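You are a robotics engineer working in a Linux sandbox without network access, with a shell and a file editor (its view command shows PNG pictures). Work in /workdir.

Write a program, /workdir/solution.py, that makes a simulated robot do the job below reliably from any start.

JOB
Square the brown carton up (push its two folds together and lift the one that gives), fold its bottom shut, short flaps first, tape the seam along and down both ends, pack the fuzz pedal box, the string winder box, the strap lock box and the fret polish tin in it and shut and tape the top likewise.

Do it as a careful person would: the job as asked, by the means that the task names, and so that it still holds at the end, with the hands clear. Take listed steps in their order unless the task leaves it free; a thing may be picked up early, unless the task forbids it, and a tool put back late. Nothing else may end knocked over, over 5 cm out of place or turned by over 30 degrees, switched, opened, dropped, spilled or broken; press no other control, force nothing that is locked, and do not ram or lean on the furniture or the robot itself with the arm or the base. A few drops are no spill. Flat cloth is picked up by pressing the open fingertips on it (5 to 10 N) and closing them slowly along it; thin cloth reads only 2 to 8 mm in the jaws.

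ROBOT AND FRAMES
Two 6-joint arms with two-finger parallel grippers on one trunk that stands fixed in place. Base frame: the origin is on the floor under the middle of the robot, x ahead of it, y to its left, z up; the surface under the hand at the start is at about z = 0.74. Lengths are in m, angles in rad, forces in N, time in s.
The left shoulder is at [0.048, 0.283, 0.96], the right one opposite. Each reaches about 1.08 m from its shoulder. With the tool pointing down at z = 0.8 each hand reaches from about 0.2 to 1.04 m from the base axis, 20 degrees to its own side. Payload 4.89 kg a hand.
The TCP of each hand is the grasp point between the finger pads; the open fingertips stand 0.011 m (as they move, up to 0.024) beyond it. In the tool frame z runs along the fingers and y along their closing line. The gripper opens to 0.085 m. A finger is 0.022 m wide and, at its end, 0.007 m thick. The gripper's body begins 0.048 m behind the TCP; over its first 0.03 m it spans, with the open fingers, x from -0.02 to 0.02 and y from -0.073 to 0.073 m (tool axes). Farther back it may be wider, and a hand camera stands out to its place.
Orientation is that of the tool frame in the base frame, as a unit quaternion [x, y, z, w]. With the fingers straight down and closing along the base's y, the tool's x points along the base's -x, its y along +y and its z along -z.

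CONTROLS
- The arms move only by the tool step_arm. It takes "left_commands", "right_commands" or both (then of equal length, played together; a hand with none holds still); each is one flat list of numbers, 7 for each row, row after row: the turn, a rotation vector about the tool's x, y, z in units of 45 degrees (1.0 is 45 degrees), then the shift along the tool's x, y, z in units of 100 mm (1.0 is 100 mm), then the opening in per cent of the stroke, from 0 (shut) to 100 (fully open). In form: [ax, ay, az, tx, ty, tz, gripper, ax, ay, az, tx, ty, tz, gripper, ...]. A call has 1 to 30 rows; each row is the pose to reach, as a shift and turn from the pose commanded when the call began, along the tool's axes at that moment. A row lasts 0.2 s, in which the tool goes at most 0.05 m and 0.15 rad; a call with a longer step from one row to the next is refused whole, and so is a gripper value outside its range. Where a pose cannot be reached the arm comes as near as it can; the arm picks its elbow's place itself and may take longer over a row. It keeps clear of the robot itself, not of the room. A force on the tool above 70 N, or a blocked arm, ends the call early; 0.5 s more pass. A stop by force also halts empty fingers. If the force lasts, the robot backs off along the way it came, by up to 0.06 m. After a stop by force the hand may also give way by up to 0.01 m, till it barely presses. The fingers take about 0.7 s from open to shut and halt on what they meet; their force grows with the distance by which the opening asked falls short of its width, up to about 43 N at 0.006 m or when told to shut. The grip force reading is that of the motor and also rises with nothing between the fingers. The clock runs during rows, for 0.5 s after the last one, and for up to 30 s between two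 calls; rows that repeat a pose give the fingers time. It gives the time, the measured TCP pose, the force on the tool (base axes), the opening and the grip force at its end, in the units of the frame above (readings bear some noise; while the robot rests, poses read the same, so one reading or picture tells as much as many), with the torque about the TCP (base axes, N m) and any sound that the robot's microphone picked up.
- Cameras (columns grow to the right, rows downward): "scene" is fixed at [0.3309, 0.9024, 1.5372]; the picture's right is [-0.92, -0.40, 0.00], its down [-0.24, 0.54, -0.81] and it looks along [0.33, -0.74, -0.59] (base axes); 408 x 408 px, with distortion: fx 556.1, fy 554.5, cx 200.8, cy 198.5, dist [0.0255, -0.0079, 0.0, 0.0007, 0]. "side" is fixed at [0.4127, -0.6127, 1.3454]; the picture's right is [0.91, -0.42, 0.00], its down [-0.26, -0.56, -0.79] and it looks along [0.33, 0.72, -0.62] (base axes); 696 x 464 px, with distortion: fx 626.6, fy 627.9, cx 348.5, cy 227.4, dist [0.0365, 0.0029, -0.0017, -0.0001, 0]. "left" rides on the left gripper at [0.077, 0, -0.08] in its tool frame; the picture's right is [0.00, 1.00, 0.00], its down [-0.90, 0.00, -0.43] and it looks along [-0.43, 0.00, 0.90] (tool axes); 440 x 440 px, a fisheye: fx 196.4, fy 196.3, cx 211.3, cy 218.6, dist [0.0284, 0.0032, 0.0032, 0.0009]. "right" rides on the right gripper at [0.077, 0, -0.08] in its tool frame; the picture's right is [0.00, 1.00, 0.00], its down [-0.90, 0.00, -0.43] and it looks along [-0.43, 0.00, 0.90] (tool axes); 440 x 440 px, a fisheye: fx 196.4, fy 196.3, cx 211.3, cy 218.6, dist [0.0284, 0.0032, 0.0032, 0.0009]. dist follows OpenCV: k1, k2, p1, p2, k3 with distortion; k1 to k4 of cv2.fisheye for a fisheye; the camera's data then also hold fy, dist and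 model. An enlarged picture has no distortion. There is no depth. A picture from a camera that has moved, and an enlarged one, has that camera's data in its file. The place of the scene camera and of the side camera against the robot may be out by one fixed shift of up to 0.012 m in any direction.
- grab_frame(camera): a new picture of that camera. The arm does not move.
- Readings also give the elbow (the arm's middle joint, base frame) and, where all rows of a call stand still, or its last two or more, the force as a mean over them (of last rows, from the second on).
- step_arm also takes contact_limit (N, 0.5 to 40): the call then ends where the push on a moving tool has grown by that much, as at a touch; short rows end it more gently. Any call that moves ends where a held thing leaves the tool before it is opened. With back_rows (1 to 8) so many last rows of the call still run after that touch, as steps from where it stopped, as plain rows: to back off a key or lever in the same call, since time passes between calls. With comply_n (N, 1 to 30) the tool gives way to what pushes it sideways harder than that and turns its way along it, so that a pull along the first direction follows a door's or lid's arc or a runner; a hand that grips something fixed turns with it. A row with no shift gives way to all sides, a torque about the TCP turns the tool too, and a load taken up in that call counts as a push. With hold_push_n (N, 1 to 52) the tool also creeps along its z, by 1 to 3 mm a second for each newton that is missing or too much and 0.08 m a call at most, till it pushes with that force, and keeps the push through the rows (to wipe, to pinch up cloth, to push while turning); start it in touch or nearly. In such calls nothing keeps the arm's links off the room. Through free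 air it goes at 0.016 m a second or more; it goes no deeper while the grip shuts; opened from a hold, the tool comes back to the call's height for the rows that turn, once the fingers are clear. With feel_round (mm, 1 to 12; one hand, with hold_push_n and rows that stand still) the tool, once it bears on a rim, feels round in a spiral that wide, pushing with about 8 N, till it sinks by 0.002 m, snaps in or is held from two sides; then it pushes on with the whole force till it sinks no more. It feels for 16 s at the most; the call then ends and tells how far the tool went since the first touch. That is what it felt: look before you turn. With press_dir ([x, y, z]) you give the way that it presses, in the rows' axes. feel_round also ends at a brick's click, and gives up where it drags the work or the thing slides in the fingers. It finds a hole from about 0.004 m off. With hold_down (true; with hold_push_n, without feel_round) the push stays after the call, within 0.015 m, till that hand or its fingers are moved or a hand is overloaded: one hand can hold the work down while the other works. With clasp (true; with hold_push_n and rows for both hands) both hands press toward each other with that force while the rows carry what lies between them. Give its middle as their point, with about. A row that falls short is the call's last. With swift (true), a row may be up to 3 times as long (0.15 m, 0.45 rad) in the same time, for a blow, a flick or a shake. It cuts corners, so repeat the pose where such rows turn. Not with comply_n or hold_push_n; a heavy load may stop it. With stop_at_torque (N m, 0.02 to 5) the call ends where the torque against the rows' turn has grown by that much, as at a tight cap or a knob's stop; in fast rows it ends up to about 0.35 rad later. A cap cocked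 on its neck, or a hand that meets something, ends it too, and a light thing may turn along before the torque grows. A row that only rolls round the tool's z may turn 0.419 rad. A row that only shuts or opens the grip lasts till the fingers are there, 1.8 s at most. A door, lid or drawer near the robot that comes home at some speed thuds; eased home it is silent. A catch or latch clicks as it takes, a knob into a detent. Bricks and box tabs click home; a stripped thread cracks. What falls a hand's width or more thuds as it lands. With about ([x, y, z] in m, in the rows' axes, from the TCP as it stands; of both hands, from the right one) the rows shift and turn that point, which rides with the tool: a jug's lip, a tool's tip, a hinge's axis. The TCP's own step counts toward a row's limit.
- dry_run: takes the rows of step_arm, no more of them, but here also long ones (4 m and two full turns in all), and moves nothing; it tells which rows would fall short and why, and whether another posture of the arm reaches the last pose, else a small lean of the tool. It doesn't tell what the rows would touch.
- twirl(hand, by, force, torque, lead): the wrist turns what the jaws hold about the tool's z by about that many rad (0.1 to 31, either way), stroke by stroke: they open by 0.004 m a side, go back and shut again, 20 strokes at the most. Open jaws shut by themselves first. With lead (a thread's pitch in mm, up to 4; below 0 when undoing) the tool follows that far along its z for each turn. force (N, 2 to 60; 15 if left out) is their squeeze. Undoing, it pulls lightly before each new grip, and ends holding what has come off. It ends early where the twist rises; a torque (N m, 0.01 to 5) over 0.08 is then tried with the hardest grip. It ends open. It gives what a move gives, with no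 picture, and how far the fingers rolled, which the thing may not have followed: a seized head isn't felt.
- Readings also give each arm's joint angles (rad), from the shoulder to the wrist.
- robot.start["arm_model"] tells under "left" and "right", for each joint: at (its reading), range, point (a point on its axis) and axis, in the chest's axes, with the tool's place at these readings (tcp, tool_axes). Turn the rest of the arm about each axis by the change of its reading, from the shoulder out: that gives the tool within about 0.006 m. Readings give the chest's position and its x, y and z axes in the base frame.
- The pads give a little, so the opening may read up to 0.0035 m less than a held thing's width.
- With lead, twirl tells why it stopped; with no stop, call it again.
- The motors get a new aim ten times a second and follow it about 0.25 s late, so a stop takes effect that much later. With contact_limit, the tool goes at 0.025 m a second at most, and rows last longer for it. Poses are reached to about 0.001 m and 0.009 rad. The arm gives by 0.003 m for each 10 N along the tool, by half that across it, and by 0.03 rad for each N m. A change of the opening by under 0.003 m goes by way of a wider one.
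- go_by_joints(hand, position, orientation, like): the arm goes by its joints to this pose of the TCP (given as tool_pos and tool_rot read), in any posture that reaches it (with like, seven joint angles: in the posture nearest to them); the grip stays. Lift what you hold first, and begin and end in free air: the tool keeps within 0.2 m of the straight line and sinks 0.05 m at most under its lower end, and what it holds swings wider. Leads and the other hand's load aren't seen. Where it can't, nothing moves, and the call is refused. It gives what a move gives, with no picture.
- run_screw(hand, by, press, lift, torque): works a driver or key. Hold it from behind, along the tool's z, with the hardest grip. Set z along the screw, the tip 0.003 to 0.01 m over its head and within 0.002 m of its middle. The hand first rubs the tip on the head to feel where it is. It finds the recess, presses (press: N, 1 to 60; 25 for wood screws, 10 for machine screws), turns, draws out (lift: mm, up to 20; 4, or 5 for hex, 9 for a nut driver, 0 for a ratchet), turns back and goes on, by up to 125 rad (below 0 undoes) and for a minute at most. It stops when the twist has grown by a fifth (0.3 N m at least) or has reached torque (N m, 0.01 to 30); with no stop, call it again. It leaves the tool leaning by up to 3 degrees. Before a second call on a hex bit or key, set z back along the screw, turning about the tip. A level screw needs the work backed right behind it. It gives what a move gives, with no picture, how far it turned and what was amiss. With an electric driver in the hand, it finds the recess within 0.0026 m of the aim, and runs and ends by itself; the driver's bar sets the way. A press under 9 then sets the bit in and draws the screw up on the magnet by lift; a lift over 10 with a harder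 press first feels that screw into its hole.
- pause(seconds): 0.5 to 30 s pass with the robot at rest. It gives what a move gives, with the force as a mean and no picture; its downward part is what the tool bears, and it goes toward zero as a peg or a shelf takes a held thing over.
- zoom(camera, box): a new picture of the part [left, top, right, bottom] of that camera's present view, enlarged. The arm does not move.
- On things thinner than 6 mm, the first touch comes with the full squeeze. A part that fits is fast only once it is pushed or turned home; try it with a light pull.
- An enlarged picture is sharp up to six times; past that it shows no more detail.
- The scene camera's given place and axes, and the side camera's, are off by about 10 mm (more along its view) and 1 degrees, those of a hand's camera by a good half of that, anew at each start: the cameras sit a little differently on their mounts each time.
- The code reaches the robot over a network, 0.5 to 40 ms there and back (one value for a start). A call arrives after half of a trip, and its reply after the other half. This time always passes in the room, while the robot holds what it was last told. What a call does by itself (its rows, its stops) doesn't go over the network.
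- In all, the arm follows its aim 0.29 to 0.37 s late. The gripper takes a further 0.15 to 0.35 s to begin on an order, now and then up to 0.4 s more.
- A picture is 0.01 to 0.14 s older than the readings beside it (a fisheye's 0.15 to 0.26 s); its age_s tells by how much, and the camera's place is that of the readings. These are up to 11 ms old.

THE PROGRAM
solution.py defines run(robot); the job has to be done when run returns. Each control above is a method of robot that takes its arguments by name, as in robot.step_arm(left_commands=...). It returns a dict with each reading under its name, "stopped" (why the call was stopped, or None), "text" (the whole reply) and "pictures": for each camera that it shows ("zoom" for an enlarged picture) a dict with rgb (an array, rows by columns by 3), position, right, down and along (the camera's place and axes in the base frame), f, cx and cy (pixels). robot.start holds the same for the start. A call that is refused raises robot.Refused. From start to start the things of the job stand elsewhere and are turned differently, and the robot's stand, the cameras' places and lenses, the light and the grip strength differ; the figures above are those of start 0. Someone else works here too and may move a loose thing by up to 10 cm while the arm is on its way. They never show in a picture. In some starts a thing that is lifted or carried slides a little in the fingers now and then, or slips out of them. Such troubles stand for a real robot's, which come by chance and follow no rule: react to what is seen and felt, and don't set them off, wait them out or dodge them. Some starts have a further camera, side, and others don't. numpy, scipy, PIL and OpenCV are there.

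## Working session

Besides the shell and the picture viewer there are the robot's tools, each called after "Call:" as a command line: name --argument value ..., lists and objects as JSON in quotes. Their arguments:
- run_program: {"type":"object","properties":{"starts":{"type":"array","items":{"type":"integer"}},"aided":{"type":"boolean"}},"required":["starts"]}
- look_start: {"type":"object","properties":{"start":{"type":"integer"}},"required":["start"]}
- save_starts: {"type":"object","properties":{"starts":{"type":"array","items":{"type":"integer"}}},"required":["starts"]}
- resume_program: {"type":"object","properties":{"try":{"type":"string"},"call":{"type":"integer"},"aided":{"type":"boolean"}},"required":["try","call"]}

Start 0 reads:
time: 0.0
left_tool_pos: [0.547, 0.2426, 1.0248]
left_tool_rot: [0.0, 1.0, 0.0, 0.0]
left_ft_force: [0.3, -0.7, 0.3]
left_ft_torque: [0.0, -0.01, -0.01]
left_finger_gap: 0.0852
left_gripper_force: 0.0
left_joint angles: [0.087, 0.063, 0.0, 1.812, 1.874, 1.571, 0.089]
left_elbow: [0.087, 0.4115, 1.3859]
right_tool_pos: [0.6718, -0.2383, 1.0431]
right_tool_rot: [0.0, 1.0, 0.0, 0.0]
right_ft_force: [-0.4, 0.2, 0.8]
right_ft_torque: [-0.02, 0.0, 0.0]
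right_finger_gap: 0.0853
right_gripper_force: 0.1
right_joint angles: [0.077, 0.335, 0.0, 1.431, 1.766, 1.571, 0.077]
right_elbow: [0.1989, -0.403, 1.3587]
chest position: [-0.0001, -0.0001, 0.9599]
chest axes: [[1.0, 0.0, 0.0], [0.0, 1.0, 0.0], [0.0, 0.0, 1.0]]
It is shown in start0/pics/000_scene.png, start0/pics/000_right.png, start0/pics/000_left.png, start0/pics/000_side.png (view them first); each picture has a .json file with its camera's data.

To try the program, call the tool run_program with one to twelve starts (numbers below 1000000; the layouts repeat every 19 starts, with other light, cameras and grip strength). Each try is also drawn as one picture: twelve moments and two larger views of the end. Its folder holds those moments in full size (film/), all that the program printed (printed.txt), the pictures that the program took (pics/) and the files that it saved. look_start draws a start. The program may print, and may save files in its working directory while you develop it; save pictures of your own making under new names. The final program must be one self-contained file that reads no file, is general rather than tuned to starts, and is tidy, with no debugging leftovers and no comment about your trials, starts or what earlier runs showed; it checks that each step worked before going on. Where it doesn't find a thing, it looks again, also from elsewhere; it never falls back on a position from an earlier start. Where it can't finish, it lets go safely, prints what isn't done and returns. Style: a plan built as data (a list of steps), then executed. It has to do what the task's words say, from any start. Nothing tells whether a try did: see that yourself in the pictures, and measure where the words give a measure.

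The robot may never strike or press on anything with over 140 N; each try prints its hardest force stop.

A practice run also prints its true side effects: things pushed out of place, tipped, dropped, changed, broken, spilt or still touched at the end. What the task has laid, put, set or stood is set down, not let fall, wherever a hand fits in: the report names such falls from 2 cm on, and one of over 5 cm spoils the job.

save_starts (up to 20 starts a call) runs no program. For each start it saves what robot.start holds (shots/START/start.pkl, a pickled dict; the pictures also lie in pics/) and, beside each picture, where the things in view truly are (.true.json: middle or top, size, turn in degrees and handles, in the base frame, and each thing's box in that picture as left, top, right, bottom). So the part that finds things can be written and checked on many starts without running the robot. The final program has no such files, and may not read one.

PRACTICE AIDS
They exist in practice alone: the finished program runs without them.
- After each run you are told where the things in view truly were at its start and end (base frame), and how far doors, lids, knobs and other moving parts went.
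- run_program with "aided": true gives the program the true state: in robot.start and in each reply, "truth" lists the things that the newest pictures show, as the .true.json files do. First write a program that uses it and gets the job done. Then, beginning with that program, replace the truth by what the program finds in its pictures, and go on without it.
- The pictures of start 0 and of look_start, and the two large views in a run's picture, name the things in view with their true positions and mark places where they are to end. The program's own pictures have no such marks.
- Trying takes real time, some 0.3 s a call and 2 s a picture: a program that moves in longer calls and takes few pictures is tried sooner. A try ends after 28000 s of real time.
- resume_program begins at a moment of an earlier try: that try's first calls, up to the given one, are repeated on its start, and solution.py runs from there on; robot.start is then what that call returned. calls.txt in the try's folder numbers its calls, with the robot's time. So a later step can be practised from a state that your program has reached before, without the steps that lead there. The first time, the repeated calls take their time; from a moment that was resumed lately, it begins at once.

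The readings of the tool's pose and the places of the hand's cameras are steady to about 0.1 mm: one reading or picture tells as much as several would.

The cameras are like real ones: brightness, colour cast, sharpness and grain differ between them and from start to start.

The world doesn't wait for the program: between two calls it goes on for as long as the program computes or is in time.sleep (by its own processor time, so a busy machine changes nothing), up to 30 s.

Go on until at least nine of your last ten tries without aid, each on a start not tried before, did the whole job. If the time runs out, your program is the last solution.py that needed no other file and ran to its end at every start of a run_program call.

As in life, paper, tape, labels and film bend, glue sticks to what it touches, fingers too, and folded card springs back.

```bash
cd /workdir; ls -laR . | head -50; for f in start0/pics/*.json; do echo $f; cat $f; echo; done; nproc; free -g; python3 -c "import numpy, scipy, cv2, PIL; print(numpy.__version__, scipy.__version__, cv2.__version__, PIL.__version__)"
```

```text
.:
total 16
drwxr-xr-x  4 agent agent 4096 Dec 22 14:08 .
drwxr-xr-x 22 root  root  4096 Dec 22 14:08 ..
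drwxr-xr-x  2 agent agent 4096 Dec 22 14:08 pics
drwxr-xr-x  3 agent agent 4096 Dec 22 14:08 start0

./pics:
total 8
drwxr-xr-x 2 agent agent 4096 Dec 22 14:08 .
drwxr-xr-x 4 agent agent 4096 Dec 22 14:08 ..

./start0:
total 12
drwxr-xr-x 3 agent agent 4096 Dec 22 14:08 .
drwxr-xr-x 4 agent agent 4096 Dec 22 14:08 ..
drwxr-xr-x 2 agent agent 4096 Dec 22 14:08 pics

./start0/pics:
total 1220
drwxr-xr-x 2 agent agent   4096 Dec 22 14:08 .
drwxr-xr-x 3 agent agent   4096 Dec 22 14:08 ..
-rw-r--r-- 1 agent agent    269 Jan  1  1970 000_left.json
-rw-r--r-- 1 agent agent 259787 Jan  1  1970 000_left.png
-rw-r--r-- 1 agent agent    272 Jan  1  1970 000_right.json
-rw-r--r-- 1 agent agent 255421 Jan  1  1970 000_right.png
-rw-r--r-- 1 agent agent    272 Jan  1  1970 000_scene.json
-rw-r--r-- 1 agent agent 244971 Jan  1  1970 000_scene.png
-rw-r--r-- 1 agent agent    278 Jan  1  1970 000_side.json
-rw-r--r-- 1 agent agent 457839 Jan  1  1970 000_side.png
start0/pics/000_left.json
{"position": [0.4703, 0.2428, 1.1044], "right": [-0.0012, 1.0, -0.0006], "down": [0.9023, 0.0013, 0.4313], "along": [0.4313, -0.0, -0.9023], "f": 196.4, "cx": 211.3, "cy": 218.6, "fy": 196.3, "dist": [0.0284, 0.0032, 0.0032, 0.0009], "model": "fisheye", "age_s": 0.169}
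start0/pics/000_right.json
{"position": [0.5955, -0.2385, 1.1239], "right": [-0.0011, 1.0, -0.0002], "down": [0.9024, 0.0011, 0.4308], "along": [0.4308, 0.0003, -0.9024], "f": 196.4, "cx": 211.3, "cy": 218.6, "fy": 196.3, "dist": [0.0284, 0.0032, 0.0032, 0.0009], "model": "fisheye", "age_s": 0.182}
start0/pics/000_scene.json
{"position": [0.3309, 0.9024, 1.5372], "right": [-0.9151, -0.4033, 0.0], "down": [-0.237, 0.5378, -0.8091], "along": [0.3263, -0.7403, -0.5877], "f": 556.1, "cx": 200.8, "cy": 198.5, "fy": 554.5, "dist": [0.0255, -0.0079, 0.0, 0.0007, 0], "model": "radial", "age_s": 0.02}
start0/pics/000_side.json
{"position": [0.4127, -0.6127, 1.3454], "right": [0.9097, -0.4153, 0.0], "down": [-0.2555, -0.5597, -0.7883], "along": [0.3274, 0.7171, -0.6153], "f": 626.6, "cx": 348.5, "cy": 227.4, "fy": 627.9, "dist": [0.0365, 0.0029, -0.0017, -0.0001, 0], "model": "radial", "age_s": 0.033}
2
               total        used        free      shared  buff/cache   available
Mem:               3           0           3           0           0           3
Swap:              0           0           0
2.3.5 1.16.1 4.12.0 12.3.0
```

View /workdir/start0/pics/000_scene.png

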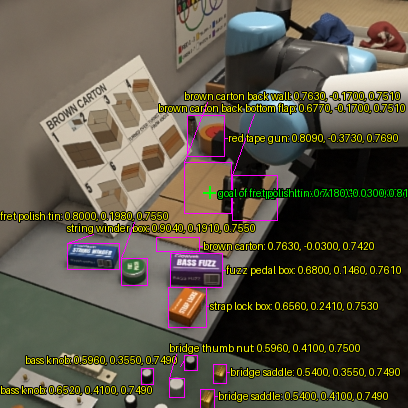

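View /workdir/start0/pics/000_side.png

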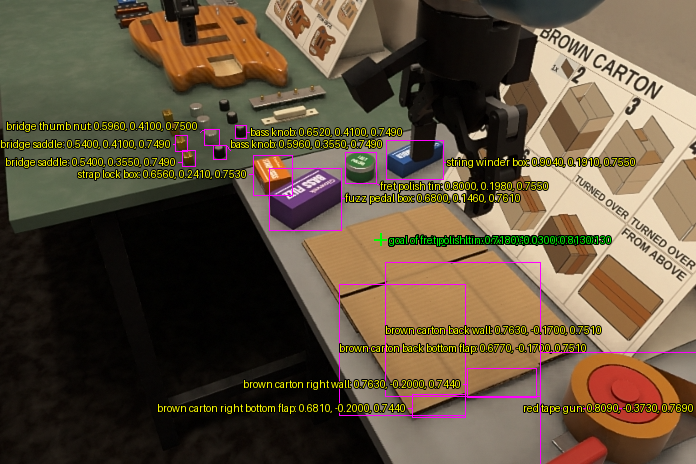

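View /workdir/start0/pics/000_left.png

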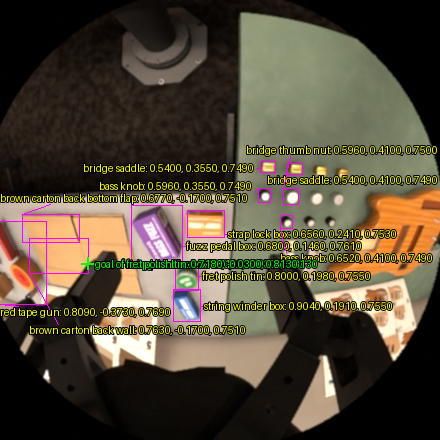

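View /workdir/start0/pics/000_right.png

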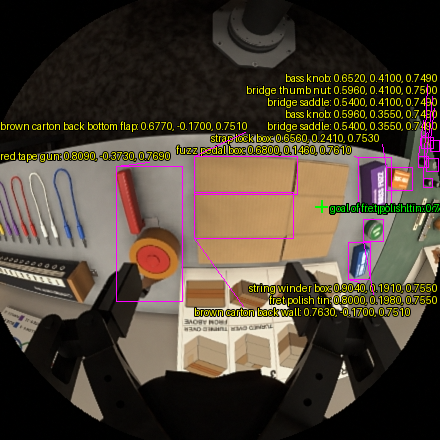

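Call:
save_starts --starts '[0,1,2,3,4,5,6,7,8,9,10,11,12,13,14,15,16,17,18]'

```text
shots/0: start.pkl, pics/000_scene.true.json, pics/000_right.true.json, pics/000_left.true.json, pics/000_side.true.json
shots/1: start.pkl, pics/000_scene.true.json, pics/000_right.true.json, pics/000_left.true.json, pics/000_side.true.json
shots/2: start.pkl, pics/000_scene.true.json, pics/000_right.true.json, pics/000_left.true.json, pics/000_side.true.json
shots/3: start.pkl, pics/000_scene.true.json, pics/000_right.true.json, pics/000_left.true.json, pics/000_side.true.json
shots/4: start.pkl, pics/000_scene.true.json, pics/000_right.true.json, pics/000_left.true.json, pics/000_side.true.json
shots/5: start.pkl, pics/000_scene.true.json, pics/000_right.true.json, pics/000_left.true.json, pics/000_side.true.json
shots/6: start.pkl, pics/000_scene.true.json, pics/000_right.true.json, pics/000_left.true.json, pics/000_side.true.json
shots/7: start.pkl, pics/000_scene.true.json, pics/000_right.true.json, pics/000_left.true.json, pics/000_side.true.json
shots/8: start.pkl, pics/000_scene.true.json, pics/000_right.true.json, pics/000_left.true.json, pics/000_side.true.json
shots/9: start.pkl, pics/000_scene.true.json, pics/000_right.true.json, pics/000_left.true.json, pics/000_side.true.json
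shots/10: start.pkl, pics/000_scene.true.json, pics/000_right.true.json, pics/000_left.true.json, pics/000_side.true.json
shots/11: start.pkl, pics/000_scene.true.json, pics/000_right.true.json, pics/000_left.true.json, pics/000_side.true.json
shots/12: start.pkl, pics/000_scene.true.json, pics/000_right.true.json, pics/000_left.true.json, pics/000_side.true.json
shots/13: start.pkl, pics/000_scene.true.json, pics/000_right.true.json, pics/000_left.true.json, pics/000_side.true.json
shots/14: start.pkl, pics/000_scene.true.json, pics/000_right.true.json, pics/000_left.true.json, pics/000_side.true.json
shots/15: start.pkl, pics/000_scene.true.json, pics/000_right.true.json, pics/000_left.true.json, pics/000_side.true.json
shots/16: start.pkl, pics/000_scene.true.json, pics/000_right.true.json, pics/000_left.true.json, pics/000_side.true.json
shots/17: start.pkl, pics/000_scene.true.json, pics/000_right.true.json, pics/000_left.true.json, pics/000_side.true.json
shots/18: start.pkl, pics/000_scene.true.json, pics/000_right.true.json, pics/000_left.true.json, pics/000_side.true.json
```

```bash
cd /workdir; ls -R shots/0; for c in scene right left side; do echo $c; cat shots/0/pics/000_$c.true.json; echo; done; python3 -c "
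import pickle
d=pickle.load(open('shots/0/start.pkl','rb'))
for k,v in d.items():
    if k=='pictures':
        for c,p in v.items(): print(c,{a:(b.shape if hasattr(b,'shape') and a=='rgb' else b) for a,b in p.items()})
    else: print(k,v)
"
```

```text
shots/0:
pics
start.pkl

shots/0/pics:
000_left.json
000_left.png
000_left.true.json
000_right.json
000_right.png
000_right.true.json
000_scene.json
000_scene.png
000_scene.true.json
000_side.json
000_side.png
000_side.true.json
scene
{"time_s": 0.0, "things": [{"name": "brown carton", "centre": [0.763, -0.03, 0.742], "size": [0.2, 0.101, 0.004], "yaw": -90.0, "tilt": 0, "foot_top_z": [0.74, 0.743], "box": [156, 237, 199, 251]}, {"name": "fuzz pedal box", "centre": [0.68, 0.146, 0.761], "size": [0.105, 0.055, 0.042], "yaw": -159.0, "tilt": 0, "foot_top_z": [0.74, 0.782], "box": [170, 253, 222, 287]}, {"name": "brown carton inside", "top": [0.718, -0.03, 0.813], "size": [0.188, 0.128], "yaw": -90.0}, {"name": "string winder box", "centre": [0.904, 0.191, 0.755], "size": [0.1, 0.04, 0.03], "yaw": -164.0, "tilt": 0, "foot_top_z": [0.74, 0.77], "box": [67, 243, 119, 269]}, {"name": "strap lock box", "centre": [0.656, 0.241, 0.753], "size": [0.07, 0.046, 0.026], "yaw": -92.0, "tilt": 0, "foot_top_z": [0.74, 0.766], "box": [168, 287, 206, 327]}, {"name": "fret polish tin", "centre": [0.8, 0.198, 0.755], "size": [0.051, 0.051, 0.03], "yaw": -60.0, "tilt": 0, "foot_top_z": [0.74, 0.77], "box": [121, 258, 147, 285]}, {"name": "bridge saddle", "centre": [0.54, 0.355, 0.749], "size": [0.021, 0.016, 0.018], "yaw": -90.0, "tilt": 0, "foot_top_z": [0.74, 0.758], "box": [213, 364, 226, 383]}, {"name": "brown carton back bottom flap", "centre": [0.677, -0.17, 0.751], "handles": [[0.649, -0.202, 0.751]], "moves": "turns", "axis": [0.0,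 -1.0, 0.0], "pivot": [0.712, -0.17, 0.751], "now": 0.0, "shut_open": [90.0, 0.0], "box": [232, 175, 277, 220]}, {"name": "bass knob", "centre": [0.596, 0.355, 0.749], "size": [0.02, 0.02, 0.018], "yaw": -90.0, "tilt": 0, "foot_top_z": [0.74, 0.758], "box": [184, 355, 197, 370]}, {"name": "brown carton right bottom flap", "centre": [0.681, -0.2, 0.744], "handles": [[0.653, -0.178, 0.743]], "moves": "turns", "axis": [0.0, 1.0, -0.03], "pivot": [0.716, -0.2, 0.744], "now": -0.0, "shut_open": [90.0, 0.0]}, {"name": "brown carton back wall", "centre": [0.763, -0.17, 0.751], "moves": "turns", "axis": [-1.0, 0.0, 0.0], "pivot": [0.763, -0.27, 0.749], "now": 178.0, "shut_open": [90.0, 0.0], "box": [184, 162, 231, 213]}, {"name": "brown carton right wall", "centre": [0.763, -0.2, 0.744], "moves": "turns", "axis": [-1.0, 0.0, 0.0], "pivot": [0.763, -0.13, 0.743], "now": 2.0, "shut_open": [90.0, 0.0]}, {"name": "bridge saddle", "centre": [0.54, 0.41, 0.749], "size": [0.021, 0.016, 0.018], "yaw": -90.0, "tilt": 0, "foot_top_z": [0.74, 0.758], "box": [200, 389, 214, 409]}, {"name": "bridge thumb nut", "centre": [0.596, 0.41, 0.75], "size": [0.025, 0.025, 0.02], "yaw": -90.0, "tilt": 0, "foot_top_z": [0.74, 0.76], "box": [169, 378, 184, 397]}, {"name": "bass knob", "centre": [0.652, 0.41, 0.749], "size": [0.02, 0.02, 0.018], "yaw": -90.0, "tilt": 0, "foot_top_z": [0.74, 0.758], "box": [141, 368, 153, 384]}, {"name": "red tape gun", "centre": [0.809, -0.373, 0.769], "size": [0.307, 0.125, 0.058], "yaw": 5.0, "tilt": 0, "foot_top_z": [0.74, 0.798], "handles": [[0.717, -0.398, 0.769]], "box": [187, 115, 224, 156]}]}
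right
{"time_s": 0.0, "things": [{"name": "brown carton", "centre": [0.763, -0.03, 0.742], "size": [0.2, 0.101, 0.004], "yaw": -90.0, "tilt": 0, "foot_top_z": [0.74, 0.743]}, {"name": "fuzz pedal box", "centre": [0.68, 0.146, 0.761], "size": [0.105, 0.055, 0.042], "yaw": -159.0, "tilt": 0, "foot_top_z": [0.74, 0.782], "box": [358, 157, 391, 212]}, {"name": "brown carton inside", "top": [0.718, -0.03, 0.813], "size": [0.188, 0.128], "yaw": -90.0}, {"name": "string winder box", "centre": [0.904, 0.191, 0.755], "size": [0.1, 0.04, 0.03], "yaw": -164.0, "tilt": 0, "foot_top_z": [0.74, 0.77], "box": [348, 242, 370, 279]}, {"name": "strap lock box", "centre": [0.656, 0.241, 0.753], "size": [0.07, 0.046, 0.026], "yaw": -92.0, "tilt": 0, "foot_top_z": [0.74, 0.766], "box": [386, 167, 412, 190]}, {"name": "fret polish tin", "centre": [0.8, 0.198, 0.755], "size": [0.051, 0.051, 0.03], "yaw": -60.0, "tilt": 0, "foot_top_z": [0.74, 0.77], "box": [363, 219, 383, 241]}, {"name": "bridge saddle", "centre": [0.54, 0.355, 0.749], "size": [0.021, 0.016, 0.018], "yaw": -90.0, "tilt": 0, "foot_top_z": [0.74, 0.758], "box": [421, 137, 433, 148]}, {"name": "brown carton back bottom flap", "centre": [0.677, -0.17, 0.751], "handles": [[0.649, -0.202, 0.751]], "moves": "turns", "axis": [0.0, -1.0, 0.0], "pivot": [0.712, -0.17, 0.751], "now": 0.0, "shut_open": [90.0, 0.0], "box": [194, 156, 297, 194]}, {"name": "bass knob", "centre": [0.596, 0.355, 0.749], "size": [0.02, 0.02, 0.018], "yaw": -90.0, "tilt": 0, "foot_top_z": [0.74, 0.758], "box": [418, 156, 428, 167]}, {"name": "brown carton right bottom flap", "centre": [0.681, -0.2, 0.744], "handles": [[0.653, -0.178, 0.743]], "moves": "turns", "axis": [0.0, 1.0, -0.03], "pivot": [0.716, -0.2, 0.744], "now": -0.0, "shut_open": [90.0, 0.0]}, {"name":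 "brown carton back wall", "centre": [0.763, -0.17, 0.751], "moves": "turns", "axis": [-1.0, 0.0, 0.0], "pivot": [0.763, -0.27, 0.749], "now": 178.0, "shut_open": [90.0, 0.0], "box": [194, 192, 293, 238]}, {"name": "brown carton right wall", "centre": [0.763, -0.2, 0.744], "moves": "turns", "axis": [-1.0, 0.0, 0.0], "pivot": [0.763, -0.13, 0.743], "now": 2.0, "shut_open": [90.0, 0.0]}, {"name": "bridge saddle", "centre": [0.54, 0.41, 0.749], "size": [0.021, 0.016, 0.018], "yaw": -90.0, "tilt": 0, "foot_top_z": [0.74, 0.758], "box": [430, 140, 439, 151]}, {"name": "bridge thumb nut", "centre": [0.596, 0.41, 0.75], "size": [0.025, 0.025, 0.02], "yaw": -90.0, "tilt": 0, "foot_top_z": [0.74, 0.76], "box": [426, 158, 438, 171]}, {"name": "bass knob", "centre": [0.652, 0.41, 0.749], "size": [0.02, 0.02, 0.018], "yaw": -90.0, "tilt": 0, "foot_top_z": [0.74, 0.758], "box": [423, 178, 432, 187]}, {"name": "red tape gun", "centre": [0.809, -0.373, 0.769], "size": [0.307, 0.125, 0.058], "yaw": 5.0, "tilt": 0, "foot_top_z": [0.74, 0.798], "handles": [[0.717, -0.398, 0.769]], "box": [116, 166, 182, 301]}]}
left
{"time_s": 0.0, "things": [{"name": "brown carton", "centre": [0.763, -0.03, 0.742], "size": [0.2, 0.101, 0.004], "yaw": -90.0, "tilt": 0, "foot_top_z": [0.74, 0.743]}, {"name": "fuzz pedal box", "centre": [0.68, 0.146, 0.761], "size": [0.105, 0.055, 0.042], "yaw": -159.0, "tilt": 0, "foot_top_z": [0.74, 0.782], "box": [131, 205, 182, 265]}, {"name": "brown carton inside", "top": [0.718, -0.03, 0.813], "size": [0.188, 0.128], "yaw": -90.0}, {"name": "string winder box", "centre": [0.904, 0.191, 0.755], "size": [0.1, 0.04, 0.03], "yaw": -164.0, "tilt": 0, "foot_top_z": [0.74, 0.77], "box": [173, 289, 200, 321]}, {"name": "strap lock box", "centre": [0.656, 0.241, 0.753], "size":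 [0.07, 0.046, 0.026], "yaw": -92.0, "tilt": 0, "foot_top_z": [0.74, 0.766], "box": [187, 210, 224, 237]}, {"name": "fret polish tin", "centre": [0.8, 0.198, 0.755], "size": [0.051, 0.051, 0.03], "yaw": -60.0, "tilt": 0, "foot_top_z": [0.74, 0.77], "box": [175, 266, 198, 290]}, {"name": "bridge saddle", "centre": [0.54, 0.355, 0.749], "size": [0.021, 0.016, 0.018], "yaw": -90.0, "tilt": 0, "foot_top_z": [0.74, 0.758], "box": [260, 161, 275, 172]}, {"name": "brown carton back bottom flap", "centre": [0.677, -0.17, 0.751], "handles": [[0.649, -0.202, 0.751]], "moves": "turns", "axis": [0.0, -1.0, 0.0], "pivot": [0.712, -0.17, 0.751], "now": 0.0, "shut_open": [90.0, 0.0], "box": [22, 214, 79, 242]}, {"name": "bass knob", "centre": [0.596, 0.355, 0.749], "size": [0.02, 0.02, 0.018], "yaw": -90.0, "tilt": 0, "foot_top_z": [0.74, 0.758], "box": [258, 188, 270, 202]}, {"name": "brown carton right bottom flap", "centre": [0.681, -0.2, 0.744], "handles": [[0.653, -0.178, 0.743]], "moves": "turns", "axis": [0.0, 1.0, -0.03], "pivot": [0.716, -0.2, 0.744], "now": -0.0, "shut_open": [90.0, 0.0]}, {"name": "brown carton back wall", "centre": [0.763, -0.17, 0.751], "moves": "turns", "axis": [-1.0, 0.0, 0.0], "pivot": [0.763, -0.27, 0.749], "now": 178.0, "shut_open": [90.0, 0.0], "box": [29, 238, 88, 273]}, {"name": "brown carton right wall", "centre": [0.763, -0.2, 0.744], "moves": "turns", "axis": [-1.0, 0.0, 0.0], "pivot": [0.763, -0.13, 0.743], "now": 2.0, "shut_open": [90.0, 0.0]}, {"name": "bridge saddle", "centre": [0.54, 0.41, 0.749], "size": [0.021, 0.016, 0.018], "yaw": -90.0, "tilt": 0, "foot_top_z": [0.74, 0.758], "box": [287, 163, 302, 174]}, {"name": "bridge thumb nut", "centre": [0.596, 0.41, 0.75], "size": [0.025, 0.025, 0.02], "yaw": -90.0, "tilt": 0, "foot_top_z": [0.74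, 0.76], "box": [283, 188, 298, 204]}, {"name": "bass knob", "centre": [0.652, 0.41, 0.749], "size": [0.02, 0.02, 0.018], "yaw": -90.0, "tilt": 0, "foot_top_z": [0.74, 0.758], "box": [280, 215, 292, 228]}, {"name": "red tape gun", "centre": [0.809, -0.373, 0.769], "size": [0.307, 0.125, 0.058], "yaw": 5.0, "tilt": 0, "foot_top_z": [0.74, 0.798], "handles": [[0.717, -0.398, 0.769]], "box": [-9, 221, 46, 304]}]}
side
{"time_s": 0.0, "things": [{"name": "brown carton", "centre": [0.763, -0.03, 0.742], "size": [0.2, 0.101, 0.004], "yaw": -90.0, "tilt": 0, "foot_top_z": [0.74, 0.743]}, {"name": "fuzz pedal box", "centre": [0.68, 0.146, 0.761], "size": [0.105, 0.055, 0.042], "yaw": -159.0, "tilt": 0, "foot_top_z": [0.74, 0.782], "box": [269, 168, 341, 230]}, {"name": "brown carton inside", "top": [0.718, -0.03, 0.813], "size": [0.188, 0.128], "yaw": -90.0}, {"name": "string winder box", "centre": [0.904, 0.191, 0.755], "size": [0.1, 0.04, 0.03], "yaw": -164.0, "tilt": 0, "foot_top_z": [0.74, 0.77], "box": [386, 140, 443, 179]}, {"name": "strap lock box", "centre": [0.656, 0.241, 0.753], "size": [0.07, 0.046, 0.026], "yaw": -92.0, "tilt": 0, "foot_top_z": [0.74, 0.766], "box": [253, 155, 292, 195]}, {"name": "fret polish tin", "centre": [0.8, 0.198, 0.755], "size": [0.051, 0.051, 0.03], "yaw": -60.0, "tilt": 0, "foot_top_z": [0.74, 0.77], "box": [345, 152, 376, 183]}, {"name": "bridge saddle", "centre": [0.54, 0.355, 0.749], "size": [0.021, 0.016, 0.018], "yaw": -90.0, "tilt": 0, "foot_top_z": [0.74, 0.758], "box": [182, 150, 195, 166]}, {"name": "brown carton back bottom flap", "centre": [0.677, -0.17, 0.751], "handles": [[0.649, -0.202, 0.751]], "moves": "turns", "axis": [0.0, -1.0, 0.0], "pivot": [0.712, -0.17, 0.751], "now": 0.0, "shut_open": [90.0, 0.0], "box": [339, 284,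 465, 415]}, {"name": "bass knob", "centre": [0.596, 0.355, 0.749], "size": [0.02, 0.02, 0.018], "yaw": -90.0, "tilt": 0, "foot_top_z": [0.74, 0.758], "box": [213, 145, 226, 159]}, {"name": "brown carton right bottom flap", "centre": [0.681, -0.2, 0.744], "handles": [[0.653, -0.178, 0.743]], "moves": "turns", "axis": [0.0, 1.0, -0.03], "pivot": [0.716, -0.2, 0.744], "now": -0.0, "shut_open": [90.0, 0.0], "box": [412, 394, 465, 417]}, {"name": "brown carton back wall", "centre": [0.763, -0.17, 0.751], "moves": "turns", "axis": [-1.0, 0.0, 0.0], "pivot": [0.763, -0.27, 0.749], "now": 178.0, "shut_open": [90.0, 0.0], "box": [385, 262, 540, 396]}, {"name": "brown carton right wall", "centre": [0.763, -0.2, 0.744], "moves": "turns", "axis": [-1.0, 0.0, 0.0], "pivot": [0.763, -0.13, 0.743], "now": 2.0, "shut_open": [90.0, 0.0], "box": [467, 368, 536, 397]}, {"name": "bridge saddle", "centre": [0.54, 0.41, 0.749], "size": [0.021, 0.016, 0.018], "yaw": -90.0, "tilt": 0, "foot_top_z": [0.74, 0.758], "box": [175, 135, 187, 151]}, {"name": "bridge thumb nut", "centre": [0.596, 0.41, 0.75], "size": [0.025, 0.025, 0.02], "yaw": -90.0, "tilt": 0, "foot_top_z": [0.74, 0.76], "box": [204, 129, 219, 145]}, {"name": "bass knob", "centre": [0.652, 0.41, 0.749], "size": [0.02, 0.02, 0.018], "yaw": -90.0, "tilt": 0, "foot_top_z": [0.74, 0.758], "box": [235, 125, 246, 138]}, {"name": "red tape gun", "centre": [0.809, -0.373, 0.769], "size": [0.307, 0.125, 0.058], "yaw": 5.0, "tilt": 0, "foot_top_z": [0.74, 0.798], "handles": [[0.717, -0.398, 0.769]], "box": [540, 352, 713, 469]}]}
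stopped None
text time: 0.0
left_tool_pos: [0.547, 0.2426, 1.0248]
left_tool_rot: [0.0, 1.0, 0.0, 0.0]
left_ft_force: [0.3, -0.7, 0.3]
left_ft_torque: [0.0, -0.01, -0.01]
left_finger_gap: 0.0852
left_gripper_force: 0.0
left_joint angles: [0.087, 0.063, 0.0, 1.812, 1.874, 1.571, 0.089]
left_elbow: [0.087, 0.4115, 1.3859]
right_tool_pos: [0.6718, -0.2383, 1.0431]
right_tool_rot: [0.0, 1.0, 0.0, 0.0]
right_ft_force: [-0.4, 0.2, 0.8]
right_ft_torque: [-0.02, 0.0, 0.0]
right_finger_gap: 0.0853
right_gripper_force: 0.1
right_joint angles: [0.077, 0.335, 0.0, 1.431, 1.766, 1.571, 0.077]
right_elbow: [0.1989, -0.403, 1.3587]
chest position: [-0.0001, -0.0001, 0.9599]
chest axes: [[1.0, 0.0, 0.0], [0.0, 1.0, 0.0], [0.0, 0.0, 1.0]]
time 0.0
left_tool_pos [0.547, 0.2426, 1.0248]
left_tool_rot [0.0, 1.0, 0.0, 0.0]
left_ft_force [0.3, -0.7, 0.3]
left_ft_torque [0.0, -0.01, -0.01]
left_finger_gap 0.0852
left_gripper_force 0.0
left_joint angles [0.087, 0.063, 0.0, 1.812, 1.874, 1.571, 0.089]
left_elbow [0.087, 0.4115, 1.3859]
right_tool_pos [0.6718, -0.2383, 1.0431]
right_tool_rot [0.0, 1.0, 0.0, 0.0]
right_ft_force [-0.4, 0.2, 0.8]
right_ft_torque [-0.02, 0.0, 0.0]
right_finger_gap 0.0853
right_gripper_force 0.1
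right_joint angles [0.077, 0.335, 0.0, 1.431, 1.766, 1.571, 0.077]
right_elbow [0.1989, -0.403, 1.3587]
chest position [-0.0001, -0.0001, 0.9599]
chest axes [[1.0, 0.0, 0.0], [0.0, 1.0, 0.0], [0.0, 0.0, 1.0]]
scene {'position': array([0.3309, 0.9024, 1.5372]), 'right': array([-0.9151, -0.4033,  0.    ]), 'down': array([-0.237 ,  0.5378, -0.8091]), 'along': array([ 0.3263, -0.7403, -0.5877]), 'f': 556.1, 'cx': 200.8, 'cy': 198.5, 'fy': 554.5, 'dist': array([ 0.0255, -0.0079,  0.    ,  0.0007,  0.    ]), 'model': 'radial', 'age_s': 0.02, 'rgb': (408, 408, 3)}
right {'position': array([ 0.5955, -0.2385,  1.1239]), 'right': array([-1.1e-03,  1.0e+00, -2.0e-04]), 'down': array([0.9024, 0.0011, 0.4308]), 'along': array([ 4.308e-01,  3.000e-04, -9.024e-01]), 'f': 196.4, 'cx': 211.3, 'cy': 218.6, 'fy': 196.3, 'dist': array([0.0284, 0.0032, 0.0032, 0.0009]), 'model': 'fisheye', 'age_s': 0.182, 'rgb': (440, 440, 3)}
left {'position': array([0.4703, 0.2428, 1.1044]), 'right': array([-1.2e-03,  1.0e+00, -6.0e-04]), 'down': array([0.9023, 0.0013, 0.4313]), 'along': array([ 0.4313, -0.    , -0.9023]), 'f': 196.4, 'cx': 211.3, 'cy': 218.6, 'fy': 196.3, 'dist': array([0.0284, 0.0032, 0.0032, 0.0009]), 'model': 'fisheye', 'age_s': 0.169, 'rgb': (440, 440, 3)}
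side {'position': array([ 0.4127, -0.6127,  1.3454]), 'right': array([ 0.9097, -0.4153,  0.    ]), 'down': array([-0.2555, -0.5597, -0.7883]), 'along': array([ 0.3274,  0.7171, -0.6153]), 'f': 626.6, 'cx': 348.5, 'cy': 227.4, 'fy': 627.9, 'dist': array([ 0.0365,  0.0029, -0.0017, -0.0001,  0.    ]), 'model': 'radial', 'age_s': 0.033, 'rgb': (464, 696, 3)}
arm_model {'left': {'at': [0.08814, 0.06248, 0.0, 1.81235, 1.87518, 1.57045, 0.08831], 'range': [[-2.96706, 2.96706], [-1.65806, 1.95477], [0.0, 0.0], [0.03491, 2.86234], [-1.15192, 4.76475], [-2.96706, 2.96706], [-3.05433, 3.05433]], 'point': [[0.06, 0.42, 0.0], [0.0479, 0.2825, 0.0], [0.0479, 0.2825, 0.0], [0.0858, 0.4107, 0.4242], [0.4584, 0.3778, 0.3068], [0.4472, 0.2513, 0.3068], [0.5469, 0.2424, 0.2069]], 'axis': [[0.0, 0.0, -1.0], [0.088, 0.9961, 0.0], [0.0, 0.0, 0.0], [0.088, 0.9961, 0.0], [-0.088, -0.9961, 0.0], [0.9961, -0.088, 0.0003], [-0.0003, 0.0004, 1.0]], 'slides': [False, False, False, False, False, False, False], 'tcp': [0.5469, 0.2424, 0.0648], 'tool_axes': [[-1.0, -0.0002, -0.0003], [-0.0002, 1.0, -0.0004], [0.0003, -0.0004, -1.0]]}, 'right': {'at': [0.07732, 0.33475, 0.0, 1.43152, 1.76645, 1.5708, 0.07732], 'range': [[-2.96706, 2.96706], [-1.65806, 1.95477], [0.0, 0.0], [0.03491, 2.86234], [-1.15192, 4.76475], [-2.96706, 2.96706], [-3.05433, 3.05433]], 'point': [[0.06, -0.42, 0.0], [0.0493, -0.2824, 0.0], [0.0493, -0.2824, 0.0], [0.1987, -0.4022, 0.4014], [0.5821, -0.3725, 0.3252], [0.5722, -0.2459, 0.3252], [0.6719, -0.2382, 0.2252]], 'axis': [[0.0, 0.0, 1.0], [-0.0773, 0.997, 0.0], [0.0, 0.0, 0.0], [-0.0773, 0.997, 0.0], [0.0773, -0.997, 0.0], [-0.997, -0.0773, 0.0], [0.0, 0.0001, -1.0]], 'slides': [False, False, False, False, False, False, False], 'tcp': [0.6719, -0.2382, 0.0832], 'tool_axes': [[-1.0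, 0.0, 0.0], [0.0, 1.0, 0.0001], [0.0, 0.0001, -1.0]]}}
```

```bash
cd /workdir; cat > tr.py <<'E'
import json,glob,pickle
for s in range(19):
    th={}
    for f in glob.glob(f'shots/{s}/pics/*.true.json'):
        for t in json.load(open(f))['things']:
            th.setdefault(t['name'],t)
    d=pickle.load(open(f'shots/{s}/start.pkl','rb'))
    print('---',s,list(d['pictures']),d['left_tool_pos'],d['right_tool_pos'],d['chest position'], [ (c,[round(float(x),2) for x in d['pictures'][c]['position']]) for c in d['pictures'] if c in('scene','side')])
    for n,t in th.items():
        if any(k in n for k in ['bridge','bass knob']): continue
        if 'flap' in n or 'wall' in n: 
            if 'back wall' in n: print('   ',n,t['pivot'],t['now'])
            continue
        print('   ',n,t.get('centre',t.get('top')),t.get('size'),t.get('yaw'),t.get('handles',''))
E
python3 tr.py
```

```text
--- 0 ['scene', 'right', 'left', 'side'] [0.547, 0.2426, 1.0248] [0.6718, -0.2383, 1.0431] [-0.0001, -0.0001, 0.9599] [('scene', [0.33, 0.9, 1.54]), ('side', [0.41, -0.61, 1.35])]
    brown carton [0.763, -0.03, 0.742] [0.2, 0.101, 0.004] -90.0 
    fuzz pedal box [0.68, 0.146, 0.761] [0.105, 0.055, 0.042] -159.0 
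    brown carton inside [0.718, -0.03, 0.813] [0.188, 0.128] -90.0 
    string winder box [0.904, 0.191, 0.755] [0.1, 0.04, 0.03] -164.0 
    strap lock box [0.656, 0.241, 0.753] [0.07, 0.046, 0.026] -92.0 
    fret polish tin [0.8, 0.198, 0.755] [0.051, 0.051, 0.03] -60.0 
    brown carton back wall [0.763, -0.27, 0.749] 178.0
    red tape gun [0.809, -0.373, 0.769] [0.307, 0.125, 0.058] 5.0 [[0.717, -0.398, 0.769]]
--- 1 ['scene', 'right', 'left', 'side'] [0.6368, 0.3268, 0.9896] [0.6733, -0.3074, 1.0162] [-0.0, 0.0, 0.96] [('scene', [0.98, -0.54, 1.51]), ('side', [0.21, 0.6, 1.77])]
    brown carton [0.863, -0.08, 0.742] [0.2, 0.101, 0.004] -90.0 
    fuzz pedal box [0.797, 0.112, 0.761] [0.105, 0.055, 0.042] -80.0 
    brown carton inside [0.818, -0.08, 0.813] [0.188, 0.128] -90.0 
    string winder box [0.946, 0.247, 0.755] [0.1, 0.04, 0.03] -16.0 
    strap lock box [0.838, 0.244, 0.753] [0.07, 0.046, 0.026] -99.0 
    fret polish tin [0.924, 0.17, 0.755] [0.051, 0.051, 0.03] -105.0 
--- 2 ['scene', 'right', 'left', 'side'] [0.5892, 0.1732, 1.0721] [0.6452, -0.3367, 1.0115] [0.0001, 0.0001, 0.9599] [('scene', [0.83, -0.58, 1.54]), ('side', [-0.11, -1.46, 2.2])]
    fuzz pedal box [0.881, 0.141, 0.761] [0.105, 0.055, 0.042] 153.0 
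    brown carton inside [0.712, -0.162, 0.813] [0.188, 0.128] -85.0 
    string winder box [0.838, 0.02, 0.755] [0.1, 0.04, 0.03] -78.0 
    strap lock box [0.697, 0.025, 0.753] [0.07, 0.046, 0.026] -117.0 
    fret polish tin [0.957, 0.039, 0.755] [0.051, 0.051, 0.03] 63.0 
    brown carton back wall [0.777, -0.397, 0.749] 178.0
--- 3 ['scene', 'right', 'left', 'side'] [0.6975, 0.3319, 1.0551] [0.7046, -0.222, 0.997] [-0.0, 0.0001, 0.9599] [('scene', [0.34, 0.68, 1.32]), ('side', [0.15, -0.54, 1.32])]
    brown carton [0.763, -0.08, 0.742] [0.2, 0.101, 0.004] -90.0 
    fuzz pedal box [0.7, 0.09, 0.761] [0.105, 0.055, 0.042] 0.0 
    brown carton inside [0.718, -0.08, 0.813] [0.188, 0.128] -90.0 
    string winder box [0.815, 0.076, 0.755] [0.1, 0.04, 0.03] -90.0 
    strap lock box [0.892, 0.174, 0.753] [0.07, 0.046, 0.026] 130.0 
    fret polish tin [0.63, 0.202, 0.755] [0.051, 0.051, 0.03] -30.0 
    brown carton back wall [0.763, -0.32, 0.749] 178.0
--- 4 ['scene', 'right', 'left', 'side'] [0.6881, 0.2625, 0.9834] [0.5175, -0.2155, 1.0219] [0.0001, -0.0001, 0.9601] [('scene', [0.04, -1.25, 1.74]), ('side', [0.82, -0.63, 1.44])]
    brown carton [0.679, -0.085, 0.742] [0.2, 0.101, 0.004] -76.0 
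    fuzz pedal box [0.652, 0.091, 0.761] [0.105, 0.055, 0.042] 162.0 
    brown carton inside [0.636, -0.095, 0.813] [0.188, 0.128] -76.0 
    string winder box [0.819, 0.131, 0.755] [0.1, 0.04, 0.03] -101.0 
    strap lock box [0.59, 0.22, 0.753] [0.07, 0.046, 0.026] -123.0 
    fret polish tin [0.705, 0.182, 0.755] [0.051, 0.051, 0.03] 10.0 
    thumb rest [0.71, 0.385, 0.749] [0.113, 0.022, 0.018] 0.0 
    control plate [0.73, 0.452, 0.752] [0.156, 0.036, 0.024] 0.0 
--- 5 ['scene', 'right', 'left', 'side'] [0.6016, 0.2572, 1.0389] [0.5732, -0.1954, 0.9725] [0.0, -0.0002, 0.9599] [('scene', [0.11, -1.26, 1.66]), ('side', [0.72, 0.68, 1.3])]
    brown carton [0.763, -0.08, 0.742] [0.2, 0.101, 0.004] -90.0 
    fuzz pedal box [0.7, 0.09, 0.761] [0.105, 0.055, 0.042] 0.0 
    brown carton inside [0.718, -0.08, 0.813] [0.188, 0.128] -90.0 
    string winder box [0.897, 0.135, 0.755] [0.1, 0.04, 0.03] -77.0 
    strap lock box [0.703, 0.228, 0.753] [0.07, 0.046, 0.026] 76.0 
    fret polish tin [0.808, 0.146, 0.755] [0.051, 0.051, 0.03] -55.0 
    brown carton back wall [0.763, -0.32, 0.749] 178.0
--- 6 ['scene', 'right', 'left', 'side'] [0.6963, 0.2342, 0.979] [0.6214, -0.2521, 1.0644] [0.0, -0.0001, 0.96] [('scene', [0.97, 0.37, 1.56]), ('side', [0.28, 0.5, 1.83])]
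    brown carton [0.813, -0.13, 0.742] [0.2, 0.101, 0.004] -90.0 
    fuzz pedal box [0.75, 0.04, 0.761] [0.105, 0.055, 0.042] 0.0 
    brown carton inside [0.768, -0.13, 0.813] [0.188, 0.128] -90.0 
    string winder box [0.921, 0.155, 0.755] [0.1, 0.04, 0.03] 74.0 
    strap lock box [0.736, 0.175, 0.753] [0.07, 0.046, 0.026] -157.0 
    fret polish tin [0.84, 0.125, 0.755] [0.051, 0.051, 0.03] -90.0 
    thumb rest [0.81, 0.335, 0.749] [0.113, 0.022, 0.018] 0.0 
--- 7 ['scene', 'right', 'left', 'side'] [0.5075, 0.2381, 1.0477] [0.5455, -0.1292, 0.9973] [-0.0001, 0.0001, 0.9599] [('scene', [0.49, -0.6, 1.41]), ('side', [0.81, 0.59, 1.4])]
    brown carton [0.698, -0.035, 0.742] [0.2, 0.101, 0.004] -105.0 
    fuzz pedal box [0.632, 0.159, 0.761] [0.105, 0.055, 0.042] -98.0 
    brown carton inside [0.655, -0.023, 0.813] [0.188, 0.128] -105.0 
    string winder box [0.868, 0.226, 0.755] [0.1, 0.04, 0.03] -4.0 
    strap lock box [0.717, 0.165, 0.753] [0.07, 0.046, 0.026] 72.0 
    fret polish tin [0.759, 0.255, 0.755] [0.051, 0.051, 0.03] -179.0 
    brown carton back wall [0.635, -0.266, 0.749] 178.0
--- 8 ['scene', 'right', 'left', 'side'] [0.5195, 0.2107, 1.0506] [0.6546, -0.3556, 1.0721] [0.0, 0.0, 0.9599] [('scene', [0.22, -0.71, 1.31]), ('side', [0.34, 0.47, 1.88])]
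    fuzz pedal box [0.66, -0.024, 0.761] [0.105, 0.055, 0.042] -156.0 
    brown carton inside [0.719, -0.202, 0.813] [0.188, 0.128] -99.0 
    string winder box [0.801, 0.067, 0.755] [0.1, 0.04, 0.03] -163.0 
    strap lock box [0.703, 0.12, 0.753] [0.07, 0.046, 0.026] -81.0 
    fret polish tin [0.914, 0.081, 0.755] [0.051, 0.051, 0.03] 33.0 
    brown carton back wall [0.726, -0.446, 0.749] 178.0
--- 9 ['scene', 'right', 'left', 'side'] [0.5728, 0.2259, 1.0201] [0.5284, -0.187, 0.9748] [-0.0001, -0.0, 0.9603] [('scene', [0.32, -0.7, 1.33]), ('side', [0.13, -1.05, 2.03])]
    brown carton [0.763, -0.13, 0.742] [0.2, 0.101, 0.004] -90.0 
    fuzz pedal box [0.708, 0.059, 0.761] [0.105, 0.055, 0.042] 159.0 
    brown carton inside [0.718, -0.13, 0.813] [0.188, 0.128] -90.0 
    string winder box [0.858, 0.059, 0.755] [0.1, 0.04, 0.03] 167.0 
    strap lock box [0.644, 0.187, 0.753] [0.07, 0.046, 0.026] 117.0 
    fret polish tin [0.834, 0.167, 0.755] [0.051, 0.051, 0.03] 97.0 
--- 10 ['scene', 'right', 'left', 'side'] [0.5838, 0.1237, 1.0332] [0.5823, -0.284, 0.9913] [-0.0002, 0.0001, 0.9601] [('scene', [0.26, -0.74, 1.31]), ('side', [0.71, 0.55, 1.37])]
    brown carton [0.713, -0.18, 0.742] [0.2, 0.101, 0.004] -90.0 
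    fuzz pedal box [0.65, -0.01, 0.761] [0.105, 0.055, 0.042] 0.0 
    brown carton inside [0.668, -0.18, 0.813] [0.188, 0.128] -90.0 
    string winder box [0.79, -0.01, 0.755] [0.1, 0.04, 0.03] 0.0 
    strap lock box [0.639, 0.146, 0.753] [0.07, 0.046, 0.026] -157.0 
    fret polish tin [0.819, 0.099, 0.755] [0.051, 0.051, 0.03] 24.0 
    brown carton back wall [0.713, -0.42, 0.749] 178.0
--- 11 ['scene', 'right', 'left', 'side'] [0.511, 0.2299, 1.0685] [0.5635, -0.2034, 0.988] [0.0001, 0.0001, 0.96] [('scene', [0.47, 0.58, 1.38]), ('side', [0.36, -0.67, 1.38])]
    brown carton [0.763, -0.13, 0.742] [0.2, 0.101, 0.004] -90.0 
    fuzz pedal box [0.7, 0.04, 0.761] [0.105, 0.055, 0.042] 0.0 
    brown carton inside [0.718, -0.13, 0.813] [0.188, 0.128] -90.0 
    string winder box [0.89, 0.11, 0.755] [0.1, 0.04, 0.03] 7.0 
    strap lock box [0.647, 0.175, 0.753] [0.07, 0.046, 0.026] 95.0 
    fret polish tin [0.768, 0.154, 0.755] [0.051, 0.051, 0.03] 144.0 
    brown carton back wall [0.763, -0.37, 0.749] 178.0
--- 12 ['scene', 'right', 'left', 'side'] [0.5531, 0.0909, 1.031] [0.6586, -0.4095, 0.9825] [0.0001, 0.0, 0.96] [('scene', [0.89, 0.67, 1.64]), ('side', [0.56, -0.82, 1.34])]
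    brown carton [0.718, -0.23, 0.742] [0.2, 0.101, 0.004] -88.0 
    fuzz pedal box [0.789, -0.062, 0.761] [0.105, 0.055, 0.042] -15.0 
    brown carton inside [0.673, -0.232, 0.813] [0.188, 0.128] -88.0 
    string winder box [0.827, 0.069, 0.755] [0.1, 0.04, 0.03] 63.0 
    strap lock box [0.674, 0.029, 0.753] [0.07, 0.046, 0.026] -132.0 
    fret polish tin [0.947, 0.005, 0.755] [0.051, 0.051, 0.03] 91.0 
    brown carton back wall [0.728, -0.47, 0.749] 178.0
--- 13 ['scene', 'right', 'left', 'side'] [0.6874, 0.2474, 0.9872] [0.5797, -0.2059, 1.0117] [-0.0, 0.0001, 0.96] [('scene', [0.57, -0.67, 1.44]), ('side', [0.32, -1.37, 1.68])]
    brown carton [0.809, -0.157, 0.742] [0.2, 0.101, 0.004] -81.0 
    fuzz pedal box [0.832, 0.07, 0.761] [0.105, 0.055, 0.042] 17.0 
    brown carton inside [0.765, -0.164, 0.813] [0.188, 0.128] -81.0 
    string winder box [0.984, 0.09, 0.755] [0.1, 0.04, 0.03] 150.0 
    strap lock box [0.761, 0.194, 0.753] [0.07, 0.046, 0.026] -20.0 
    fret polish tin [0.879, 0.17, 0.755] [0.051, 0.051, 0.03] -38.0 
--- 14 ['scene', 'right', 'left', 'side'] [0.551, 0.3033, 0.9857] [0.7116, -0.2403, 0.9842] [-0.0001, 0.0, 0.9602] [('scene', [0.39, 0.61, 1.83]), ('side', [0.92, -0.67, 1.47])]
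    brown carton [0.848, -0.121, 0.742] [0.2, 0.101, 0.004] -103.0 
    fuzz pedal box [0.797, 0.113, 0.761] [0.105, 0.055, 0.042] 174.0 
    brown carton inside [0.804, -0.111, 0.813] [0.188, 0.128] -103.0 
    string winder box [1.003, 0.124, 0.755] [0.1, 0.04, 0.03] -149.0 
    strap lock box [0.796, 0.23, 0.753] [0.07, 0.046, 0.026] -90.0 
    fret polish tin [0.888, 0.208, 0.755] [0.051, 0.051, 0.03] -77.0 
    brown carton back wall [0.794, -0.355, 0.749] 178.0
--- 15 ['scene', 'right', 'left', 'side'] [0.6059, 0.1291, 1.0112] [0.546, -0.3751, 0.9871] [-0.0002, -0.0, 0.96] [('scene', [-0.05, -0.85, 1.44]), ('side', [0.66, 0.55, 1.28])]
    brown carton [0.713, -0.18, 0.742] [0.2, 0.101, 0.004] -90.0 
    fuzz pedal box [0.65, -0.01, 0.761] [0.105, 0.055, 0.042] 0.0 
    brown carton inside [0.668, -0.18, 0.813] [0.188, 0.128] -90.0 
    string winder box [0.861, 0.007, 0.755] [0.1, 0.04, 0.03] -16.0 
    strap lock box [0.65, 0.058, 0.753] [0.07, 0.046, 0.026] -174.0 
    fret polish tin [0.764, 0.097, 0.755] [0.051, 0.051, 0.03] -132.0 
    brown carton back wall [0.713, -0.42, 0.749] 178.0
--- 16 ['scene', 'right', 'left', 'side'] [0.6794, 0.2902, 1.0637] [0.5812, -0.2952, 0.9977] [0.0, -0.0002, 0.9601] [('scene', [0.64, -0.72, 1.37]), ('side', [0.09, -1.2, 1.8])]
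    fuzz pedal box [0.744, 0.035, 0.761] [0.105, 0.055, 0.042] -176.0 
    brown carton inside [0.697, -0.121, 0.813] [0.188, 0.128] -99.0 
    string winder box [0.919, 0.121, 0.755] [0.1, 0.04, 0.03] 58.0 
    strap lock box [0.684, 0.117, 0.753] [0.07, 0.046, 0.026] 19.0 
    fret polish tin [0.796, 0.14, 0.755] [0.051, 0.051, 0.03] -176.0 
    brown carton back wall [0.705, -0.365, 0.749] 178.0
    thumb rest [0.76, 0.335, 0.749] [0.113, 0.022, 0.018] 0.0 
--- 17 ['scene', 'right', 'left', 'side'] [0.5461, 0.1263, 1.0438] [0.5688, -0.4203, 1.0665] [-0.0001, 0.0, 0.96] [('scene', [0.69, 0.31, 1.55]), ('side', [0.48, -0.78, 1.41])]
    brown carton [0.739, -0.225, 0.742] [0.2, 0.101, 0.004] -78.0 
    fuzz pedal box [0.72, -0.042, 0.761] [0.105, 0.055, 0.042] -2.0 
    brown carton inside [0.695, -0.234, 0.813] [0.188, 0.128] -78.0 
    string winder box [0.906, -0.007, 0.755] [0.1, 0.04, 0.03] 18.0 
    strap lock box [0.702, 0.081, 0.753] [0.07, 0.046, 0.026] 113.0 
    fret polish tin [0.799, 0.04, 0.755] [0.051, 0.051, 0.03] -32.0 
--- 18 ['scene', 'right', 'left', 'side'] [0.666, 0.3912, 1.0082] [0.5423, -0.1423, 1.0544] [0.0001, 0.0002, 0.9601] [('scene', [0.46, -0.47, 1.54]), ('side', [0.23, -0.89, 2.12])]
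    brown carton [0.811, -0.048, 0.742] [0.2, 0.101, 0.004] -96.0 
    fuzz pedal box [0.745, 0.168, 0.761] [0.105, 0.055, 0.042] 27.0 
    brown carton inside [0.767, -0.043, 0.813] [0.188, 0.128] -96.0 
    string winder box [0.887, 0.131, 0.755] [0.1, 0.04, 0.03] 3.0 
    strap lock box [0.734, 0.295, 0.753] [0.07, 0.046, 0.026] -144.0 
    fret polish tin [0.912, 0.221, 0.755] [0.051, 0.051, 0.03] -9.0 
```

```bash
cd /workdir; mkdir -p v; cat > mont.py <<'E'
import sys,cv2,numpy as np
out=sys.argv[1]; cols=int(sys.argv[2]); h=int(sys.argv[3]); fs=sys.argv[4:]
ims=[]
for f in fs:
    im=cv2.imread(f)
    if im is None: continue
    s=h/im.shape[0]; im=cv2.resize(im,None,fx=s,fy=s,interpolation=cv2.INTER_AREA if s<1 else cv2.INTER_CUBIC)
    cv2.putText(im,'/'.join(f.split('/')[-3:]).replace('/pics','')[-40:],(3,14),0,0.45,(0,255,255),1)
    ims.append(im)
w=max(i.shape[1] for i in ims); h=max(i.shape[0] for i in ims)
rows=(len(ims)+cols-1)//cols
M=np.zeros((rows*h,cols*w,3),np.uint8)
for k,i in enumerate(ims): M[k//cols*h:k//cols*h+i.shape[0],k%cols*w:k%cols*w+i.shape[1]]=i
cv2.imwrite(out,M)
E
python3 mont.py v/a.png 4 400 $(for s in 0 1 2 3 4 5 6 7 8 9 10 11; do echo shots/$s/pics/000_scene.png; done)
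```

```text
(no output)
```

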